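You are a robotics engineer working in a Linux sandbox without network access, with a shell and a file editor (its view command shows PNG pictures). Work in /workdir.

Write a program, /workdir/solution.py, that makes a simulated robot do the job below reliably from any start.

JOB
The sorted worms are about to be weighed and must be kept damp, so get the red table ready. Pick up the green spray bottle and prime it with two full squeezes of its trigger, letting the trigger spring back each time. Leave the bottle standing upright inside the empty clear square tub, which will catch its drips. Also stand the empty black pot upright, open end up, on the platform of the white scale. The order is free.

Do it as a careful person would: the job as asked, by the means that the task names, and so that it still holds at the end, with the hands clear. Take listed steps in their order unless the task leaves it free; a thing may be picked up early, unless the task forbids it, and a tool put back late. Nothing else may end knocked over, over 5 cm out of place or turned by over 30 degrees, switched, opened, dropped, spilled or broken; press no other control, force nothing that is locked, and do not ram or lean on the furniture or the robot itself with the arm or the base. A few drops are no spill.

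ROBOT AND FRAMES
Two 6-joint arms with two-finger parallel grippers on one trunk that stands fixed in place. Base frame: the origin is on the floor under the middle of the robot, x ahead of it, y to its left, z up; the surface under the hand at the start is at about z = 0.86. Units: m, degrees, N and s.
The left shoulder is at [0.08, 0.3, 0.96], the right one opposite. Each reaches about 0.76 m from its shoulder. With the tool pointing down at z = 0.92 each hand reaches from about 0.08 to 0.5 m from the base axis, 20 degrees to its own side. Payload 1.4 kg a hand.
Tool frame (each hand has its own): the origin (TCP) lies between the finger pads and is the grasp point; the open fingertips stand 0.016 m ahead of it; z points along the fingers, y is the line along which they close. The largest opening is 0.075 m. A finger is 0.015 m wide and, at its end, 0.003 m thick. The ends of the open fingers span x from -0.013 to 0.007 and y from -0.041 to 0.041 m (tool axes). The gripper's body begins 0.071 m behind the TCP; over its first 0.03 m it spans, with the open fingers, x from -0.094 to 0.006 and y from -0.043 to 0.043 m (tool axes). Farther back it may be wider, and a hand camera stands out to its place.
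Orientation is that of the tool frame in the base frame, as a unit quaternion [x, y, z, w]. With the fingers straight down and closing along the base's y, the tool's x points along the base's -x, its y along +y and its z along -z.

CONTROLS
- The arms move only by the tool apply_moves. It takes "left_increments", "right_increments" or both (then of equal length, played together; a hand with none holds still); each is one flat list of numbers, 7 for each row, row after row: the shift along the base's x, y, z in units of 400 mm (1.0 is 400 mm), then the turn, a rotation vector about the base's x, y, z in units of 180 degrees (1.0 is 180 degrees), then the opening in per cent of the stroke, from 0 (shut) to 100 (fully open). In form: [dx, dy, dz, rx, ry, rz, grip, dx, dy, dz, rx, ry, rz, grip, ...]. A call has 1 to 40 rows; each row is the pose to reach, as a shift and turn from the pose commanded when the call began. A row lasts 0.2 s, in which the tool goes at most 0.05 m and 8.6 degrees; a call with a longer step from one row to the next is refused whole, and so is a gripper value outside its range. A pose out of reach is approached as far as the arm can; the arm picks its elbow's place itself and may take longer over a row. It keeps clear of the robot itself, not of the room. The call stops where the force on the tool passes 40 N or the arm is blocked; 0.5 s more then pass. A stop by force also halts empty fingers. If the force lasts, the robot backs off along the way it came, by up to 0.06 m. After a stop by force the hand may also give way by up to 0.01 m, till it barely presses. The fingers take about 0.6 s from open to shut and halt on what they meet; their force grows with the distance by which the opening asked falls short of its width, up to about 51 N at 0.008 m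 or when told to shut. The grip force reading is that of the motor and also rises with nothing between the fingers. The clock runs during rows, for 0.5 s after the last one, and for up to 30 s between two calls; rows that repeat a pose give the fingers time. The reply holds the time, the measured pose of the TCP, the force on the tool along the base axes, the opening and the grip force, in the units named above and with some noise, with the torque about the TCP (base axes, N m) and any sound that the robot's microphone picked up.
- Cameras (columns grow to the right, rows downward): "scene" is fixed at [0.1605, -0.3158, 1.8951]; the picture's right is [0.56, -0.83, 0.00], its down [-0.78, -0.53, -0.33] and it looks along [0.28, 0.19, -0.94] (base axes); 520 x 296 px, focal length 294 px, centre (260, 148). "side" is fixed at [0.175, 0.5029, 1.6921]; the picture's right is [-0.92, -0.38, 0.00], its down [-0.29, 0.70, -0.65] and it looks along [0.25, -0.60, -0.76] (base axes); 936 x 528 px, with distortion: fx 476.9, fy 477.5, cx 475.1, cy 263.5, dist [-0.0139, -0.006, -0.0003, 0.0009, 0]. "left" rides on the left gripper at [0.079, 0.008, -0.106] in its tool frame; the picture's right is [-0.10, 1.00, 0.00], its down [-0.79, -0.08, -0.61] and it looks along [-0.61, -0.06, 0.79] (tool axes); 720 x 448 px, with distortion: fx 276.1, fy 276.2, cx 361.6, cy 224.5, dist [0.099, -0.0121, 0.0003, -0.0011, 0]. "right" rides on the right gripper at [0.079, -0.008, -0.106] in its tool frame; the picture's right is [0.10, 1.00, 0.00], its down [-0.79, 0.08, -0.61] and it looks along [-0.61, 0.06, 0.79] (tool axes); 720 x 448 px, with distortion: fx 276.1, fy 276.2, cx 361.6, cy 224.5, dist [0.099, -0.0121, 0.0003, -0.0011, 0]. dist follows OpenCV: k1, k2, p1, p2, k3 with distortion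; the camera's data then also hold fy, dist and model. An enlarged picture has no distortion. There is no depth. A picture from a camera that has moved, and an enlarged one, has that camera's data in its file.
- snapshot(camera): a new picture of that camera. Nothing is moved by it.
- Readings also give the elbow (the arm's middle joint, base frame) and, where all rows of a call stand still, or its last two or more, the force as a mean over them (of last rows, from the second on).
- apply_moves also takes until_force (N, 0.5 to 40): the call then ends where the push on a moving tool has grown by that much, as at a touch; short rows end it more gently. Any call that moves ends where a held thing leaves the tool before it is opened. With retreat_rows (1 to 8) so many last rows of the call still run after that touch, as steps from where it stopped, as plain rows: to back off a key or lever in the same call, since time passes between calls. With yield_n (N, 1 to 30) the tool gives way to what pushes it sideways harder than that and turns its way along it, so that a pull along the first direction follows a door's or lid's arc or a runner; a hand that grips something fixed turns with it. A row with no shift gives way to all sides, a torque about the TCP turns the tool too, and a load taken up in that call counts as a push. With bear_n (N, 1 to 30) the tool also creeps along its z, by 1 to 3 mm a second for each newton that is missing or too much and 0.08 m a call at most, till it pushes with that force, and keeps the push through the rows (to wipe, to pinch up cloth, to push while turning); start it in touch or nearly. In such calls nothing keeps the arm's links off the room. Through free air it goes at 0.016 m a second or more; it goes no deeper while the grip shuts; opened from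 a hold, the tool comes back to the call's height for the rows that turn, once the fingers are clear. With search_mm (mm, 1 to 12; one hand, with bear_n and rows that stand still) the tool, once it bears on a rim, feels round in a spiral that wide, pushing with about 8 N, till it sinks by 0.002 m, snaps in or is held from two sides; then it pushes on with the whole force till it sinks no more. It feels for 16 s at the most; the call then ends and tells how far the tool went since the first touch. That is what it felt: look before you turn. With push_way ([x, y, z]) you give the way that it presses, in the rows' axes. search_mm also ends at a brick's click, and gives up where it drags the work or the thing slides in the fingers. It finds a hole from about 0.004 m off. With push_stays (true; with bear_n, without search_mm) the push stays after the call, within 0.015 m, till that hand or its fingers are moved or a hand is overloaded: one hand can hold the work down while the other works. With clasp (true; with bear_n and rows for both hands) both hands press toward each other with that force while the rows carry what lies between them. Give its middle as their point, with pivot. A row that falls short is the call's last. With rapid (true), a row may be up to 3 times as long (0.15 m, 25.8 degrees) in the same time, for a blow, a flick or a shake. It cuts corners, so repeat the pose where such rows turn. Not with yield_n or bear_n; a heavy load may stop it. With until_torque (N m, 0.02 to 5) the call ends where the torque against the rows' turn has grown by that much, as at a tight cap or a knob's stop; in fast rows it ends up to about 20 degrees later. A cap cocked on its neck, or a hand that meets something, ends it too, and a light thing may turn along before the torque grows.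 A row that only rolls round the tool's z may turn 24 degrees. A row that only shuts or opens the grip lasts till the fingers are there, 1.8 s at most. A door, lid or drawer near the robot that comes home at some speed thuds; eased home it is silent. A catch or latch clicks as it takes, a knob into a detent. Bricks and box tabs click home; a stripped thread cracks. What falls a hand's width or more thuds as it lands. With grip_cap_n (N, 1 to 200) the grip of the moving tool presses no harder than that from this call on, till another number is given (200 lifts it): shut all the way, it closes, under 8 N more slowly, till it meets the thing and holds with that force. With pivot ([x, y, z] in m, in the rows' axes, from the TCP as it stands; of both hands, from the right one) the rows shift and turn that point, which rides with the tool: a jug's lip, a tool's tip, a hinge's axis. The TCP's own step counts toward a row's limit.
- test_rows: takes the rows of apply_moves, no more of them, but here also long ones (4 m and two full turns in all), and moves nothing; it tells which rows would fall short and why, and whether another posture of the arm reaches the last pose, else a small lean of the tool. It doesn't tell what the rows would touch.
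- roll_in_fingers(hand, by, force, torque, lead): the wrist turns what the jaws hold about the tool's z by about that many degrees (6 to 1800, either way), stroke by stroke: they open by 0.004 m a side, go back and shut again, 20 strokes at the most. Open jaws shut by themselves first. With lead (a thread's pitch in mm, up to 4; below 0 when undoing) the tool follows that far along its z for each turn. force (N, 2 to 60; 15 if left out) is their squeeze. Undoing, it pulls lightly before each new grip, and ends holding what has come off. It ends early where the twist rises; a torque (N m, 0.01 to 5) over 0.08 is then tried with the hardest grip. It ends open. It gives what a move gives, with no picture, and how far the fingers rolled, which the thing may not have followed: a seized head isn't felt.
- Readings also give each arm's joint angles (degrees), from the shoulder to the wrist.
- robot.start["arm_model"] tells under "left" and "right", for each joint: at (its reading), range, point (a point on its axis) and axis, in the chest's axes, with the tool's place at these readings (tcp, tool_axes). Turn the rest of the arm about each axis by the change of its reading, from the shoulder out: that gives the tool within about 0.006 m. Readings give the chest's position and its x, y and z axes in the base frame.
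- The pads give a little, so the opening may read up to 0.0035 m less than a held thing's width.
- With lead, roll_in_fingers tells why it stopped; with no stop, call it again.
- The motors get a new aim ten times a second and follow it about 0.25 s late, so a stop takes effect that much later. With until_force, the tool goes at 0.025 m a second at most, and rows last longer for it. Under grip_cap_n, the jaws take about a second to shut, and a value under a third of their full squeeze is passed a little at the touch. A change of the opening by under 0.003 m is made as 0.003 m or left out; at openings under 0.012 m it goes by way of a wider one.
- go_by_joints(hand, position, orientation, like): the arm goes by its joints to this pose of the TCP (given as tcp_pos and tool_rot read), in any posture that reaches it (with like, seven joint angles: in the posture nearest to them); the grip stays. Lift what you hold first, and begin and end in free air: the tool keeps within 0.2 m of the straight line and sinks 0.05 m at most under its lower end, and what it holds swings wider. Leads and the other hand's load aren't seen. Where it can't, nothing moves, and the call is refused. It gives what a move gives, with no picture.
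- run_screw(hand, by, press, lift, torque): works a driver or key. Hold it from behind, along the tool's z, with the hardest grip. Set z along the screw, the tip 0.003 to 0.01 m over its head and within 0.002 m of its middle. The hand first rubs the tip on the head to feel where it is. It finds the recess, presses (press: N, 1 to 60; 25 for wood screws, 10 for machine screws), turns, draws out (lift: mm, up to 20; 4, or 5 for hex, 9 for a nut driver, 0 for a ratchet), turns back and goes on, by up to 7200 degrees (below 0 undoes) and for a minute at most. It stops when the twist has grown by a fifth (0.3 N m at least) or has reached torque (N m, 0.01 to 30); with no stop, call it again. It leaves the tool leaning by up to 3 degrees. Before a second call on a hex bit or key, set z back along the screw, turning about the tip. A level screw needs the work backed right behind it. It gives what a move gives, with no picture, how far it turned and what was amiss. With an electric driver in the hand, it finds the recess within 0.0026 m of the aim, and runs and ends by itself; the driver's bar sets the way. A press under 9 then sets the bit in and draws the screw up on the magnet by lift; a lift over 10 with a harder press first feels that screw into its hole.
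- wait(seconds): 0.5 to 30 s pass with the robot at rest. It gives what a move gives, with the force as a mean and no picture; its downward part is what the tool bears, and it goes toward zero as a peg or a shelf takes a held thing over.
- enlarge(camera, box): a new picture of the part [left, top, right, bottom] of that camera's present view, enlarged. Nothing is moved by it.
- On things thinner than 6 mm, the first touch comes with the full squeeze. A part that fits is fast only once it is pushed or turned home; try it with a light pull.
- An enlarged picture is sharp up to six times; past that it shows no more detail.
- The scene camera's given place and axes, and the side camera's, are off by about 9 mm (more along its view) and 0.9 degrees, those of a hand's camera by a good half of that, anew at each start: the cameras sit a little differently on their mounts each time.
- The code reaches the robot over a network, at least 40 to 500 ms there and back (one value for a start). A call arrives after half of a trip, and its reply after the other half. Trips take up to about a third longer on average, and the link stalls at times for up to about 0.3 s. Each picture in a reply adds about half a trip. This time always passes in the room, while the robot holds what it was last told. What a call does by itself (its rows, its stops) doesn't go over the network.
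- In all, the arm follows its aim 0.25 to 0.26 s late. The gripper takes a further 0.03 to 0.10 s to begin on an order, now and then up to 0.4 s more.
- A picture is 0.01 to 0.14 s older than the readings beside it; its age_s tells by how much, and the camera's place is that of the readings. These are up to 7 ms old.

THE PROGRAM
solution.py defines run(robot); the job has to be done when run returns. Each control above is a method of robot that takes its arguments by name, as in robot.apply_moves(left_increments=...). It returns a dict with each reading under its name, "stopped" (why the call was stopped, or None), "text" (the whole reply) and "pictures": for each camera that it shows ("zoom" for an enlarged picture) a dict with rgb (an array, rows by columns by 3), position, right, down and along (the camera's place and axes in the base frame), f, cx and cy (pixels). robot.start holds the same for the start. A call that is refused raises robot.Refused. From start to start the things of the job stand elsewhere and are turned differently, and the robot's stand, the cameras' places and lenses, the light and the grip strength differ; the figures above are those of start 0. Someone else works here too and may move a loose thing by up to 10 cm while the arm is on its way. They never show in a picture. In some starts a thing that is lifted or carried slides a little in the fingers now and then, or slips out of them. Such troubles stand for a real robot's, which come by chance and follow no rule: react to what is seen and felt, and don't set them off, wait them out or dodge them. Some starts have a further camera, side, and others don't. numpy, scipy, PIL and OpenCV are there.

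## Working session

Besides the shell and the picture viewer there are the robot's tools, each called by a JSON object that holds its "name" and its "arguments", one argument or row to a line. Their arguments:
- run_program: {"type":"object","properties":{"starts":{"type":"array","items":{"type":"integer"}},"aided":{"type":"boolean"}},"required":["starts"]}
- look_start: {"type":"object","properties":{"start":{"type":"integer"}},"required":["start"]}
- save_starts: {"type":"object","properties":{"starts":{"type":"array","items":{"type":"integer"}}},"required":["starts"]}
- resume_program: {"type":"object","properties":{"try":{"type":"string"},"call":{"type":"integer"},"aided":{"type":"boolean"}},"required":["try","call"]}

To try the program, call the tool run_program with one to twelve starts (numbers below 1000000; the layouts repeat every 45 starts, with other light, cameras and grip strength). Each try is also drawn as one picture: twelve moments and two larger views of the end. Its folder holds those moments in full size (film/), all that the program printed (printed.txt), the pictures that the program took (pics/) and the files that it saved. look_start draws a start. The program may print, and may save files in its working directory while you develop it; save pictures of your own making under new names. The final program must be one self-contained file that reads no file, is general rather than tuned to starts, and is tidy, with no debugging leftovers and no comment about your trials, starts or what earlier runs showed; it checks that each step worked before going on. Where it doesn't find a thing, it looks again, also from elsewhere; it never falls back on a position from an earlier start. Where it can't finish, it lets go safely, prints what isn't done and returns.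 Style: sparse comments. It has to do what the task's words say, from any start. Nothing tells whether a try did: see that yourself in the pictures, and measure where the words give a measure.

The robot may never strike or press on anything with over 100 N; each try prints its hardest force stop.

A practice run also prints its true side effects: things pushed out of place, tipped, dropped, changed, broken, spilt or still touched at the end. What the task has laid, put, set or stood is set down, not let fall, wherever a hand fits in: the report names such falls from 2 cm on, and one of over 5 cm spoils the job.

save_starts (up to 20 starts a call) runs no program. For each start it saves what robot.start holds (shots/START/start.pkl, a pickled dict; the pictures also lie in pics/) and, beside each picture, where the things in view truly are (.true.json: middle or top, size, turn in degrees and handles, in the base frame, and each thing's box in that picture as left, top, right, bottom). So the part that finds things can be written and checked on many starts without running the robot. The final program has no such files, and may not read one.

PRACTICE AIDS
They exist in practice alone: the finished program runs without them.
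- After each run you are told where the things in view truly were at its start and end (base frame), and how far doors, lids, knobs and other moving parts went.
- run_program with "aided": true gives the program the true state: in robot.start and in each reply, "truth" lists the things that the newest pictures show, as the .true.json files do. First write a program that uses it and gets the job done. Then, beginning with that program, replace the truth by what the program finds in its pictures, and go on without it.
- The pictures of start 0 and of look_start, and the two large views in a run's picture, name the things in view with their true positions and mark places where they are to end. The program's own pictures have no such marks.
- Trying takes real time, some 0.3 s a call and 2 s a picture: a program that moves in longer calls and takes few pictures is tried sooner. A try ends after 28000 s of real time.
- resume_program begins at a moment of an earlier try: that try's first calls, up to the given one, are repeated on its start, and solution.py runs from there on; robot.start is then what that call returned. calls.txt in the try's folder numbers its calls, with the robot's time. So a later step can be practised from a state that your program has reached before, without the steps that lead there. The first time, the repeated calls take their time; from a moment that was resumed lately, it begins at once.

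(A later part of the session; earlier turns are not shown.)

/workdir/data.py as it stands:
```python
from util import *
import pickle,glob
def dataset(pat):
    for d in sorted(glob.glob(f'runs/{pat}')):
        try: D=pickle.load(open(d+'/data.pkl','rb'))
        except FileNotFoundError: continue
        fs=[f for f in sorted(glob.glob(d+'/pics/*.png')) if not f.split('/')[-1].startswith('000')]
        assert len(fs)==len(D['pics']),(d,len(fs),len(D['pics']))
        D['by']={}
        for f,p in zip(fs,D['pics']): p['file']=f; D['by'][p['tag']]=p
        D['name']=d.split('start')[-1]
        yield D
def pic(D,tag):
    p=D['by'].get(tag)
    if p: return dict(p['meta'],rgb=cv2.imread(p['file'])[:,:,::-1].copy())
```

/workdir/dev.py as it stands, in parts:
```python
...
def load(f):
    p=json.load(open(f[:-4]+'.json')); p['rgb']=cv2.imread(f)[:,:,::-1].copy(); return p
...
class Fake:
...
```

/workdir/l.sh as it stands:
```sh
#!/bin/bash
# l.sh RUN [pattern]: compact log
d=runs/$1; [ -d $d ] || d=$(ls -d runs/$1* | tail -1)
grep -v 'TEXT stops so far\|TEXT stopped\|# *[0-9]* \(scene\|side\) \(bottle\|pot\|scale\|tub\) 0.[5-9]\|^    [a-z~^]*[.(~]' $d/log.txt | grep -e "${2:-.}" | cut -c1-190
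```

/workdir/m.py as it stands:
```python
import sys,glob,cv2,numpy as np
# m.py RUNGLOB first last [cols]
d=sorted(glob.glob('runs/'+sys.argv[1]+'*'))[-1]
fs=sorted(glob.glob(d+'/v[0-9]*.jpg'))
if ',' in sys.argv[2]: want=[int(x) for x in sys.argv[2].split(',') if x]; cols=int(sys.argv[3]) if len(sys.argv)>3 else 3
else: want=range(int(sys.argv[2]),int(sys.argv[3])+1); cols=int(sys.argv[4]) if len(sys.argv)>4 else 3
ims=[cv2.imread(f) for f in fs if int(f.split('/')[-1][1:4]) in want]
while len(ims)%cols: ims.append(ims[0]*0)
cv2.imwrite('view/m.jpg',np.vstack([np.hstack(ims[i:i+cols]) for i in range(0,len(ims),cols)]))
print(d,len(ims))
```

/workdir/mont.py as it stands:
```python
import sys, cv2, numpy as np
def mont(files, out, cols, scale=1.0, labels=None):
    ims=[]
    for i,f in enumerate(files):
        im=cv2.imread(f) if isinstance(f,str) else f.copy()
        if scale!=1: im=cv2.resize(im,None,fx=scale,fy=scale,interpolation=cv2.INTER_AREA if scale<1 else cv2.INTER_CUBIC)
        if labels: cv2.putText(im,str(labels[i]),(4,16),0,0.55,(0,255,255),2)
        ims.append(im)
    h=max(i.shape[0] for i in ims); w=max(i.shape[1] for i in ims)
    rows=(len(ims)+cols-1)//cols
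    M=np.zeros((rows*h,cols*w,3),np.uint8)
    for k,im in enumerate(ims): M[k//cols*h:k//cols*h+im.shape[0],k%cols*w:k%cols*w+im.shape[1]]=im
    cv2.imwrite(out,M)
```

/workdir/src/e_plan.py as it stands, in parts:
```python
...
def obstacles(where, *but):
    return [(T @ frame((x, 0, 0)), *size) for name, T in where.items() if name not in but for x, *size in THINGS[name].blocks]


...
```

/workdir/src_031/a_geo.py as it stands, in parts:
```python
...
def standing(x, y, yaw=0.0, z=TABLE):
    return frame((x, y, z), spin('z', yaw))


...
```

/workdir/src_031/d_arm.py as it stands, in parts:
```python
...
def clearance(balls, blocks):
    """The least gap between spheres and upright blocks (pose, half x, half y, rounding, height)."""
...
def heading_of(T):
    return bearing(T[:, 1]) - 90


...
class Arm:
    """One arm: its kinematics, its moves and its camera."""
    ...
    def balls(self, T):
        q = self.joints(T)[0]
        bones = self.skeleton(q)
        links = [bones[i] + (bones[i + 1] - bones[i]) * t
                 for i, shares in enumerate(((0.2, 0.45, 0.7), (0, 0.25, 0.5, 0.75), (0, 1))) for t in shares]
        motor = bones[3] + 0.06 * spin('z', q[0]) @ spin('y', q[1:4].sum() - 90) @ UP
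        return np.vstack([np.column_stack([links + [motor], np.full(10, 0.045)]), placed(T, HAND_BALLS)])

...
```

```bash
cd /workdir; for s in 37 10 11 16 17 18 20 22 24 26 28; do echo "== $s"; ./l.sh 031_start$s 'Setback\|take\|STOP\|REACH'; done; ./l.sh 031_start15 | grep -v 'scene\|side' | head -60
```

```text
== 37
55s take bottle right z0.205 a-180 p15
134s take bottle right z0.143 a-70 p-0
208s take bottle right z0.205 a0 p15
344s take pot left z0.146 a0 p16
== 10
45s take bottle right z0.205 a0 p6
160s take pot left z0.148 a0 p45
== 11
48s take bottle left z0.205 a0 p6
128s take bottle right z0.205 a0 p15
  STOPPED stopped in row 6 (right hand): the held thing left the tool; the commanded pose is now the measured one
Setback: stopped in row 6 (right hand): the held thing left the tool; the commanded pose is now the measured one
187s take bottle right z0.205 a0 p15
306s take pot left z0.148 a0 p45
== 16
51s take bottle right z0.143 a100 p-0
123s take bottle right z0.205 a0 p15
  OUT OF REACH ["right hand out of reach, approached as far as the arm can: row 1 (row 1: the arm can't take that pose from this posture; short by 0.0 m and 3.0 degrees)"]
271s take pot left z0.148 a0 p45
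== 17
43s take bottle right z0.143 a-110 p-0
101s take bottle right z0.205 a0 p15
213s take pot left z0.148 a0 p45
== 18
44s take bottle right z0.143 a-70 p-0
115s take bottle right z0.205 a0 p15
241s take pot left z0.146 a0 p32
== 20
43s take bottle right z0.205 a0 p6
160s take pot left z0.146 a0 p32
== 22
48s take bottle right z0.205 a0 p15
173s take pot left z0.148 a0 p45
== 24
46s take bottle right z0.143 a-90 p-0
105s take bottle right z0.205 a0 p6
220s take pot left z0.146 a0 p32
== 26
49s take bottle right z0.143 a90 p-0
114s take bottle right z0.205 a0 p15
240s take pot left z0.146 a-15 p32
  STOPPED stopped in row 8 (left hand): the held thing left the tool; the commanded pose is now the measured one
Setback: stopped in row 8 (left hand): the held thing left the tool; the commanded pose is now the measured one
290s take pot left z0.146 a0 p32
== 28
44s take bottle right z0.205 a0 p6
115s take bottle right z0.205 a0 p6
242s take pot left z0.144 a0 p22
    truth water [0.696, -0.17, 0.972] -67.0 0 [0.86, 1.085]
    truth black [0.484, 0.312, 0.936] 21.0 0 [0.86, 1.013]
25s calibrate left 0.9207 [-0.1  1.8 -4.3]
33s calibrate right 0.9303 [-1.5 -0.8  4.3]
33s observe {bottle:(0.683,-0.177,0.860 y113 t0) pot:(0.471,0.307,0.859 y5 t0) scale:(0.557,-0.002,0.860 y1 t0) tub:(0.521,-0.273,0.858 y-2 t0)} {bottle:2 pot:2 scale:2 tub:2}
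   #9 track bottle 0.65 (0.703,-0.178,0.843 y112 t3) d[ 19.8  -0.4 -16.5]
47s observe {bottle:(0.703,-0.186,0.860 y112 t0) pot:(0.492,0.297,0.859 y5 t0) scale:(0.578,-0.011,0.860 y1 t0) tub:(0.542,-0.282,0.858 y-2 t0)} {}
47s take bottle right z0.143 a-130 p-0
   #12 track bottle 0.54 (0.707,-0.168,0.847 y114 t4) d[4.1 9.7 3.1]
    truth water [0.697, -0.167, 0.972] -76.0 0 [0.86, 1.085]
   #13 track bottle 0.32 (0.704,-0.168,0.849 y113 t5) d[-3.1  0.1  2.3]
60s grasp error [-1.3  1.3  2.1] [-0.3  1.3 -1.8]
62s shut 0.0295
    truth water [0.696, -0.169, 0.973] -76.0 1 [0.86, 1.086]
   #14 track bottle 0.31 (0.702,-0.168,0.850 y112 t6) d[-2.1 -1.7  0.1]
62s load 0.0295 [-4.   2.8  0.1] [ 1.3  0.5 -1. ]
62s observe {bottle:(0.708,-0.178,0.860 y112 t1) pot:(0.497,0.303,0.859 y5 t0) scale:(0.583,-0.005,0.860 y0 t0) tub:(0.547,-0.275,0.859 y-2 t0)} {scale:2 tub:2}
    truth water [0.737, -0.252, 0.973] -104.0 1 [0.86, 1.086]
   #21 track bottle 0.34 (0.750,-0.255,0.853 y83 t4) d[ 2.2 -2.4  0.4]
72s load 0.0295 [-0.6 -1.2  0.6] [-0.7 -0.4 -0.9]
77s lower -6 [0.2 4.7 3. ] [-0.1 -0.7  0.2] [4.9 3.1 2.7]
78s lower -14 [0.4 4.8 2.9] [ 0.1 -1.3  0.3] [3.3 2.4 3.4]
81s let go [0.3 0.4 0.6]
91s observe {bottle:(0.744,-0.258,0.860 y75 t0) pot:(0.497,0.303,0.859 y5 t0) scale:(0.583,-0.005,0.859 y0 t0) tub:(0.547,-0.276,0.858 y-2 t0)} {bottle:2 pot:2 scale:2 tub:2}
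    truth water [0.738, -0.249, 0.972] -106.0 0 [0.86, 1.085]
   #30 track bottle 0.64 (0.727,-0.237,0.856 y73 t7) d[-16.9  21.1  -3.8]
103s observe {bottle:(0.739,-0.252,0.860 y74 t0) pot:(0.491,0.310,0.859 y5 t0) scale:(0.577,0.002,0.859 y0 t0) tub:(0.541,-0.269,0.858 y-2 t0)} {}
103s take bottle right z0.143 a-20 p-0
   #33 track bottle 0.59 (0.725,-0.247,0.854 y76 t7) d[-2.8 -9.5 -2.4]
   #34 track bottle 0.51 (0.728,-0.252,0.855 y76 t7) d[ 3.9 -4.9  1.9]
121s grasp error [ 3.7 -3.  -1.6] [-0.9  0.5 -0.5]
   #35 track bottle 0.52 (0.731,-0.253,0.856 y76 t7) d[ 2.5 -1.1  1. ]
124s grasp error [ 5.2 -2.2  1.4] [-0.4 -0.4 -0.3]
   #36 track bottle 0.53 (0.730,-0.253,0.856 y75 t7) d[-1.2 -0.5  0. ]
129s grasp error [ 4.9 -1.6  1.1] [ 0.1  0.1 -0. ]
   #37 track bottle 0.52 (0.730,-0.255,0.856 y76 t8) d[ 0.7 -1.6 -0.3]
133s grasp error [ 4.7 -1.9 -1.4] [-0.   0.4  0.2]
135s shut 0.0277
    truth water [0.735, -0.248, 0.973] -119.0 1 [0.859, 1.086]
   #38 track bottle 0.45 (0.724,-0.256,0.857 y63 t8) d[-5.2 -0.5  3.8]
135s load 0.0277 [2.8 6.8 3.2] [ -3.4   1.  -12.8]
135s observe {bottle:(0.740,-0.267,0.861 y63 t4) pot:(0.499,0.295,0.859 y5 t0) scale:(0.584,-0.013,0.859 y1 t0) tub:(0.549,-0.284,0.858 y-2 t0)} {scale:2 tub:2}
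    truth water [0.74, -0.193, 0.976] 177.0 7 [0.858, 1.094]
   #45 track bottle 0.36 (0.770,-0.170,0.895 y-2 t11) d[-0.3 -0.3 -0.1]
148s load 0.0277 [-0.2 -0.1 -0. ] [ 0.   0.1 -0.7]
157s lower -6 [-1.8  2.4 -3.1] [-0.6  2.   0.3] [ 0.  -0.5 -0.1]
159s lower -14 [-1.1  1.8 -2.5] [-0.5  1.1  0.3] [4.  0.3 0.6]
160s lower -22 [-1.1  2.7 -3. ] [-0.2 -0.   0.2] [-2.3 -1.3  0.7]
163s let go [1.2 1.  6.4]
173s observe {bottle:(0.754,-0.182,0.860 y-2 t0) pot:(0.499,0.295,0.859 y4 t0) scale:(0.584,-0.013,0.860 y1 t0) tub:(0.489,-0.297,0.858 y24 t0)} {bottle:2 pot:2 scale:2 tub:2}
    truth water [0.753, -0.172, 0.972] 178.0 0 [0.86, 1.085]
   #54 track bottle 0.66 (0.741,-0.159,0.844 y-4 t5) d[-12.5  22.4 -16. ]
184s observe {bottle:(0.747,-0.176,0.860 y-4 t0) pot:(0.491,0.301,0.859 y4 t0) scale:(0.577,-0.007,0.860 y1 t0) tub:(0.482,-0.290,0.858 y24 t0)} {}
184s take bottle right z0.205 a0 p6
   #57 track bottle 0.54 (0.750,-0.157,0.846 y-2 t5) d[8.6 2.1 2.5]
   #58 track bottle 0.52 (0.748,-0.156,0.851 y-1 t6) d[-2.1  0.8  4.9]
195s grasp error [ 0.8 -0.7  5.3] [0.6 0.9 0.8]
   #59 track bottle 0.56 (0.746,-0.156,0.852 y-1 t6) d[-2.2  0.5  0.5]
199s grasp error [ 0.1  1.  -1.1] [-0.   0.9  0.4]
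201s shut 0.0238
```

View /workdir/runs/031_start15/film.png

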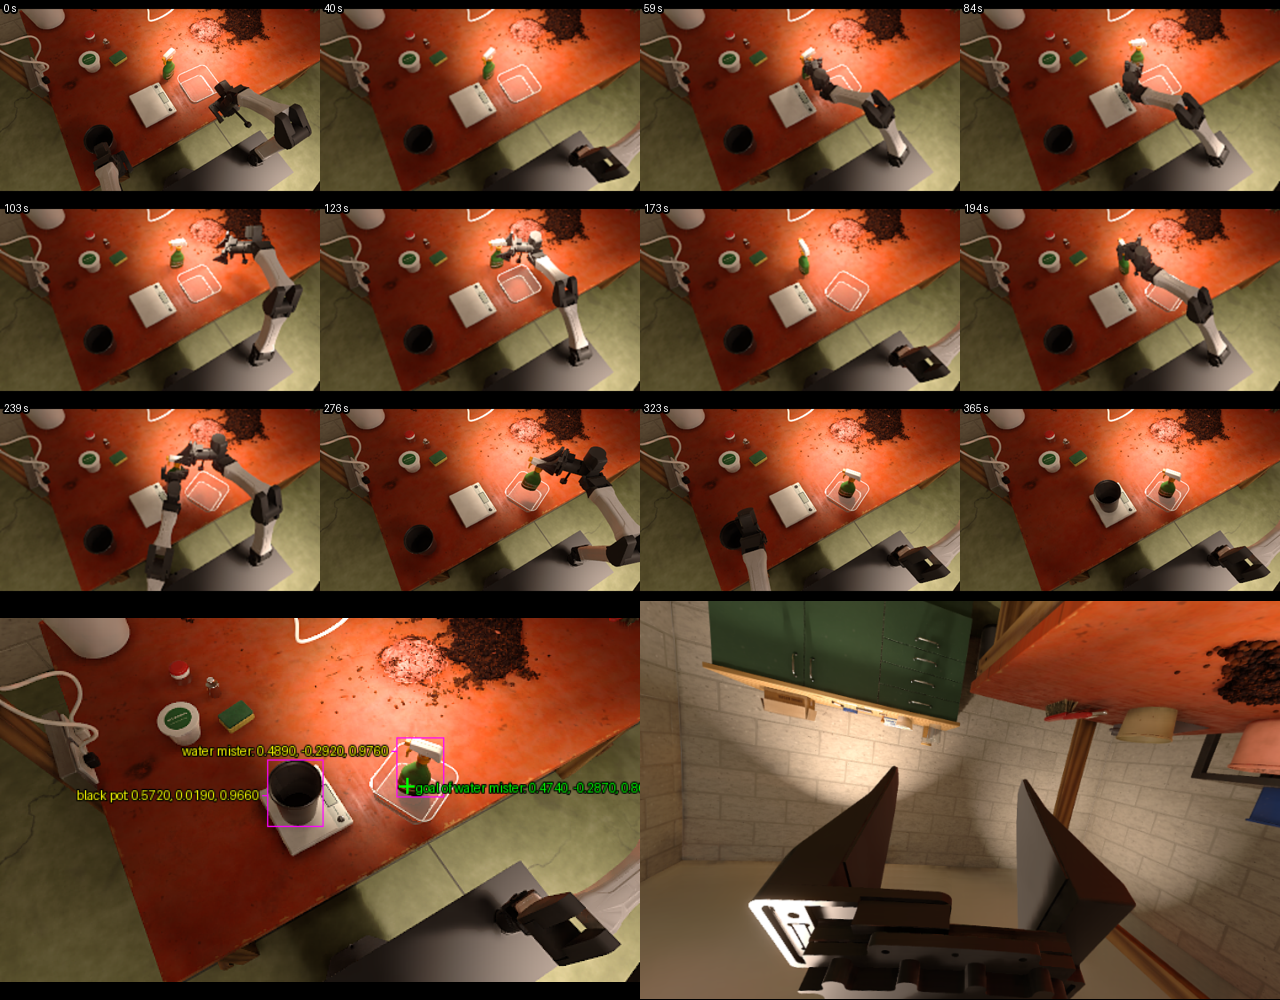

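```bash
cd /workdir && cat > t0.py <<'EOF'
from dev import *
M=pickle.load(open('runs/031_start15/moves.pkl','rb')); R=Arm(Fake(15),'right')
W={'tub':standing(.549,-.284,-2)}; B=obstacles(W)
for m in M:
    if 110<m['t']<175 and m['hand']=='right':
        T=m['pose']; b=R.balls(T); g=[clearance(b[i:i+1],B) for i in range(len(b))]; i=int(np.argmin(g))
        print(f"{m['t']:.0f} n{m['n']} tcp {T[:3,3].round(3)} h{heading_of(T):.0f} p{-np.degrees(np.arcsin(T[2,2])):.0f} gap {g[i]*1000:.0f} ball{i} {b[i,:3].round(3)} w{m['w']:.1f} F{m['force']}")
EOF
python3 t0.py; ls runs/031_start15/film; python3 m.py 031_start15 38,39,41,45,46,54 3
```

```text
110 n4 tcp [ 0.695 -0.323  1.002] h56 p0 gap 10 ball11 [ 0.622 -0.413  0.924] w0.0 F[-7.7  1.9  1. ]
111 n2 tcp [ 0.697 -0.323  0.996] h56 p1 gap 11 ball11 [ 0.625 -0.414  0.919] w0.0 F[-5.7  1.8  0.5]
113 n9 tcp [ 0.739 -0.263  0.978] h57 p1 gap 0 ball11 [ 0.665 -0.354  0.903] w0.0 F[ 7.3 -2.2 -0.9]
114 n2 tcp [ 0.739 -0.261  1.021] h57 p-1 gap 7 ball11 [ 0.671 -0.352  0.94 ] w0.0 F[ 1.8 -0.6  2.1]
115 n2 tcp [ 0.736 -0.26   0.986] h56 p1 gap -3 ball11 [ 0.662 -0.35   0.91 ] w0.0 F[-16.    3.   -0.2]
116 n2 tcp [ 0.739 -0.261  0.993] h56 p1 gap 1 ball11 [ 0.665 -0.351  0.916] w0.0 F[ 2.8 -1.6  0.9]
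117 n2 tcp [ 0.739 -0.26   0.993] h56 p0 gap 1 ball11 [ 0.666 -0.35   0.916] w0.0 F[ 4.  -0.6  0.2]
118 n2 tcp [ 0.737 -0.26   0.989] h56 p1 gap -1 ball11 [ 0.663 -0.35   0.912] w0.0 F[-12.3   1.8  -1.8]
119 n2 tcp [ 0.739 -0.26   1.004] h56 p0 gap 3 ball11 [ 0.667 -0.351  0.926] w0.0 F[ 7.2 -1.5  0.6]
120 n2 tcp [ 0.737 -0.26   0.99 ] h56 p1 gap -1 ball11 [ 0.664 -0.351  0.913] w0.0 F[-12.9   2.2  -0.8]
121 n2 tcp [ 0.739 -0.26   0.999] h56 p0 gap 1 ball11 [ 0.666 -0.351  0.921] w0.0 F[ 6.6 -0.7  0.4]
123 n2 tcp [ 0.74  -0.262  0.999] h56 p1 gap 1 ball11 [ 0.666 -0.353  0.923] w0.0 F[ 6.6 -1.4  0.1]
124 n2 tcp [ 0.74  -0.262  0.997] h56 p1 gap 1 ball11 [ 0.666 -0.353  0.921] w0.0 F[5.2 0.2 0. ]
125 n2 tcp [ 0.739 -0.263  0.992] h56 p2 gap -0 ball11 [ 0.665 -0.354  0.918] w0.0 F[-5.3  1.   0. ]
126 n2 tcp [ 0.74  -0.263  0.996] h55 p2 gap 1 ball11 [ 0.666 -0.354  0.92 ] w0.0 F[ 1.6 -1.3 -0.4]
127 n2 tcp [ 0.74  -0.263  0.996] h55 p2 gap 1 ball11 [ 0.665 -0.354  0.921] w0.0 F[-1.2 -0.1 -1.3]
128 n2 tcp [ 0.739 -0.263  0.996] h55 p2 gap 0 ball11 [ 0.665 -0.354  0.921] w0.0 F[-1.7  0.  -1.8]
129 n2 tcp [ 0.739 -0.263  0.997] h55 p2 gap 0 ball11 [ 0.665 -0.354  0.922] w0.0 F[-1.2  0.  -2.4]
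130 n2 tcp [ 0.739 -0.264  1.   ] h55 p1 gap 1 ball11 [ 0.666 -0.355  0.925] w0.0 F[ 5.1 -1.4 -1.3]
131 n2 tcp [ 0.739 -0.264  1.   ] h56 p1 gap 1 ball11 [ 0.666 -0.355  0.925] w0.0 F[ 3.2 -0.3 -0.6]
132 n2 tcp [ 0.74  -0.264  1.004] h55 p1 gap 2 ball11 [ 0.667 -0.355  0.928] w0.0 F[ 6.8 -0.2 -1. ]
133 n2 tcp [ 0.74  -0.264  1.   ] h55 p1 gap 2 ball11 [ 0.666 -0.355  0.924] w0.0 F[-1.8  1.  -0.1]
135 n3 tcp [ 0.74  -0.265  0.997] h55 p2 gap 1 ball11 [ 0.666 -0.355  0.922] w0.0 F[ 0.5 -0.4 -0.2]
148 n32 tcp [ 0.746 -0.189  1.036] h-7 p-9 gap 16 ball11 [ 0.648 -0.16   0.941] w3.9 F[-3.7 -3.2 -2.9]
150 n4 tcp [ 0.741 -0.185  0.994] h-7 p1 gap 8 ball11 [ 0.628 -0.161  0.917] w3.9 F[-7.2 -2.3 -5.7]
151 n2 tcp [ 0.744 -0.18   1.005] h-7 p-0 gap 14 ball11 [ 0.631 -0.156  0.926] w3.9 F[-1.5 -0.9 -7.1]
152 n2 tcp [ 0.744 -0.178  1.006] h-6 p-0 gap 15 ball11 [ 0.631 -0.155  0.927] w3.9 F[ 1.  -0.1 -7.8]
155 n9 tcp [ 0.744 -0.177  1.008] h-6 p-2 gap 17 ball11 [ 0.633 -0.154  0.926] w3.9 F[ 0.6 -0.3 -4.4]
157 n10 tcp [ 0.742 -0.177  0.993] h-6 p-0 gap 15 ball11 [ 0.629 -0.154  0.914] w0.0 F[ 0.  -0.5 -0.1]
159 n4 tcp [ 0.742 -0.177  0.994] h-6 p-1 gap 15 ball11 [ 0.631 -0.155  0.913] w0.0 F[4.  0.3 0.6]
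160 n4 tcp [ 0.742 -0.176  0.993] h-6 p-2 gap 17 ball11 [ 0.632 -0.153  0.91 ] w0.0 F[-2.3 -1.3  0.7]
162 n4 tcp [ 0.742 -0.176  0.994] h-6 p-2 gap 17 ball11 [ 0.632 -0.154  0.912] w0.0 F[ 1.7  0.1 -4.2]
163 n3 tcp [ 0.743 -0.175  0.999] h-6 p-3 gap 19 ball11 [ 0.634 -0.152  0.915] w0.0 F[ 1.1 -0.8 -2.1]
166 n10 tcp [ 0.656 -0.161  1.015] h-5 p-4 gap 27 ball11 [ 0.549 -0.138  0.929] w0.0 F[ 4.8  0.8 -0.5]
173 n31 tcp [ 0.115 -0.616  1.139] h-80 p30 gap 354 ball0 [ 0.059 -0.297  1.008] w0.0 F[ 1.6 -2.1  4. ]
00_0s.png
01_40s.png
02_59s.png
03_84s.png
04_103s.png
05_123s.png
06_173s.png
07_194s.png
08_239s.png
09_276s.png
10_323s.png
11_365s.png
runs/031_start15 6
```

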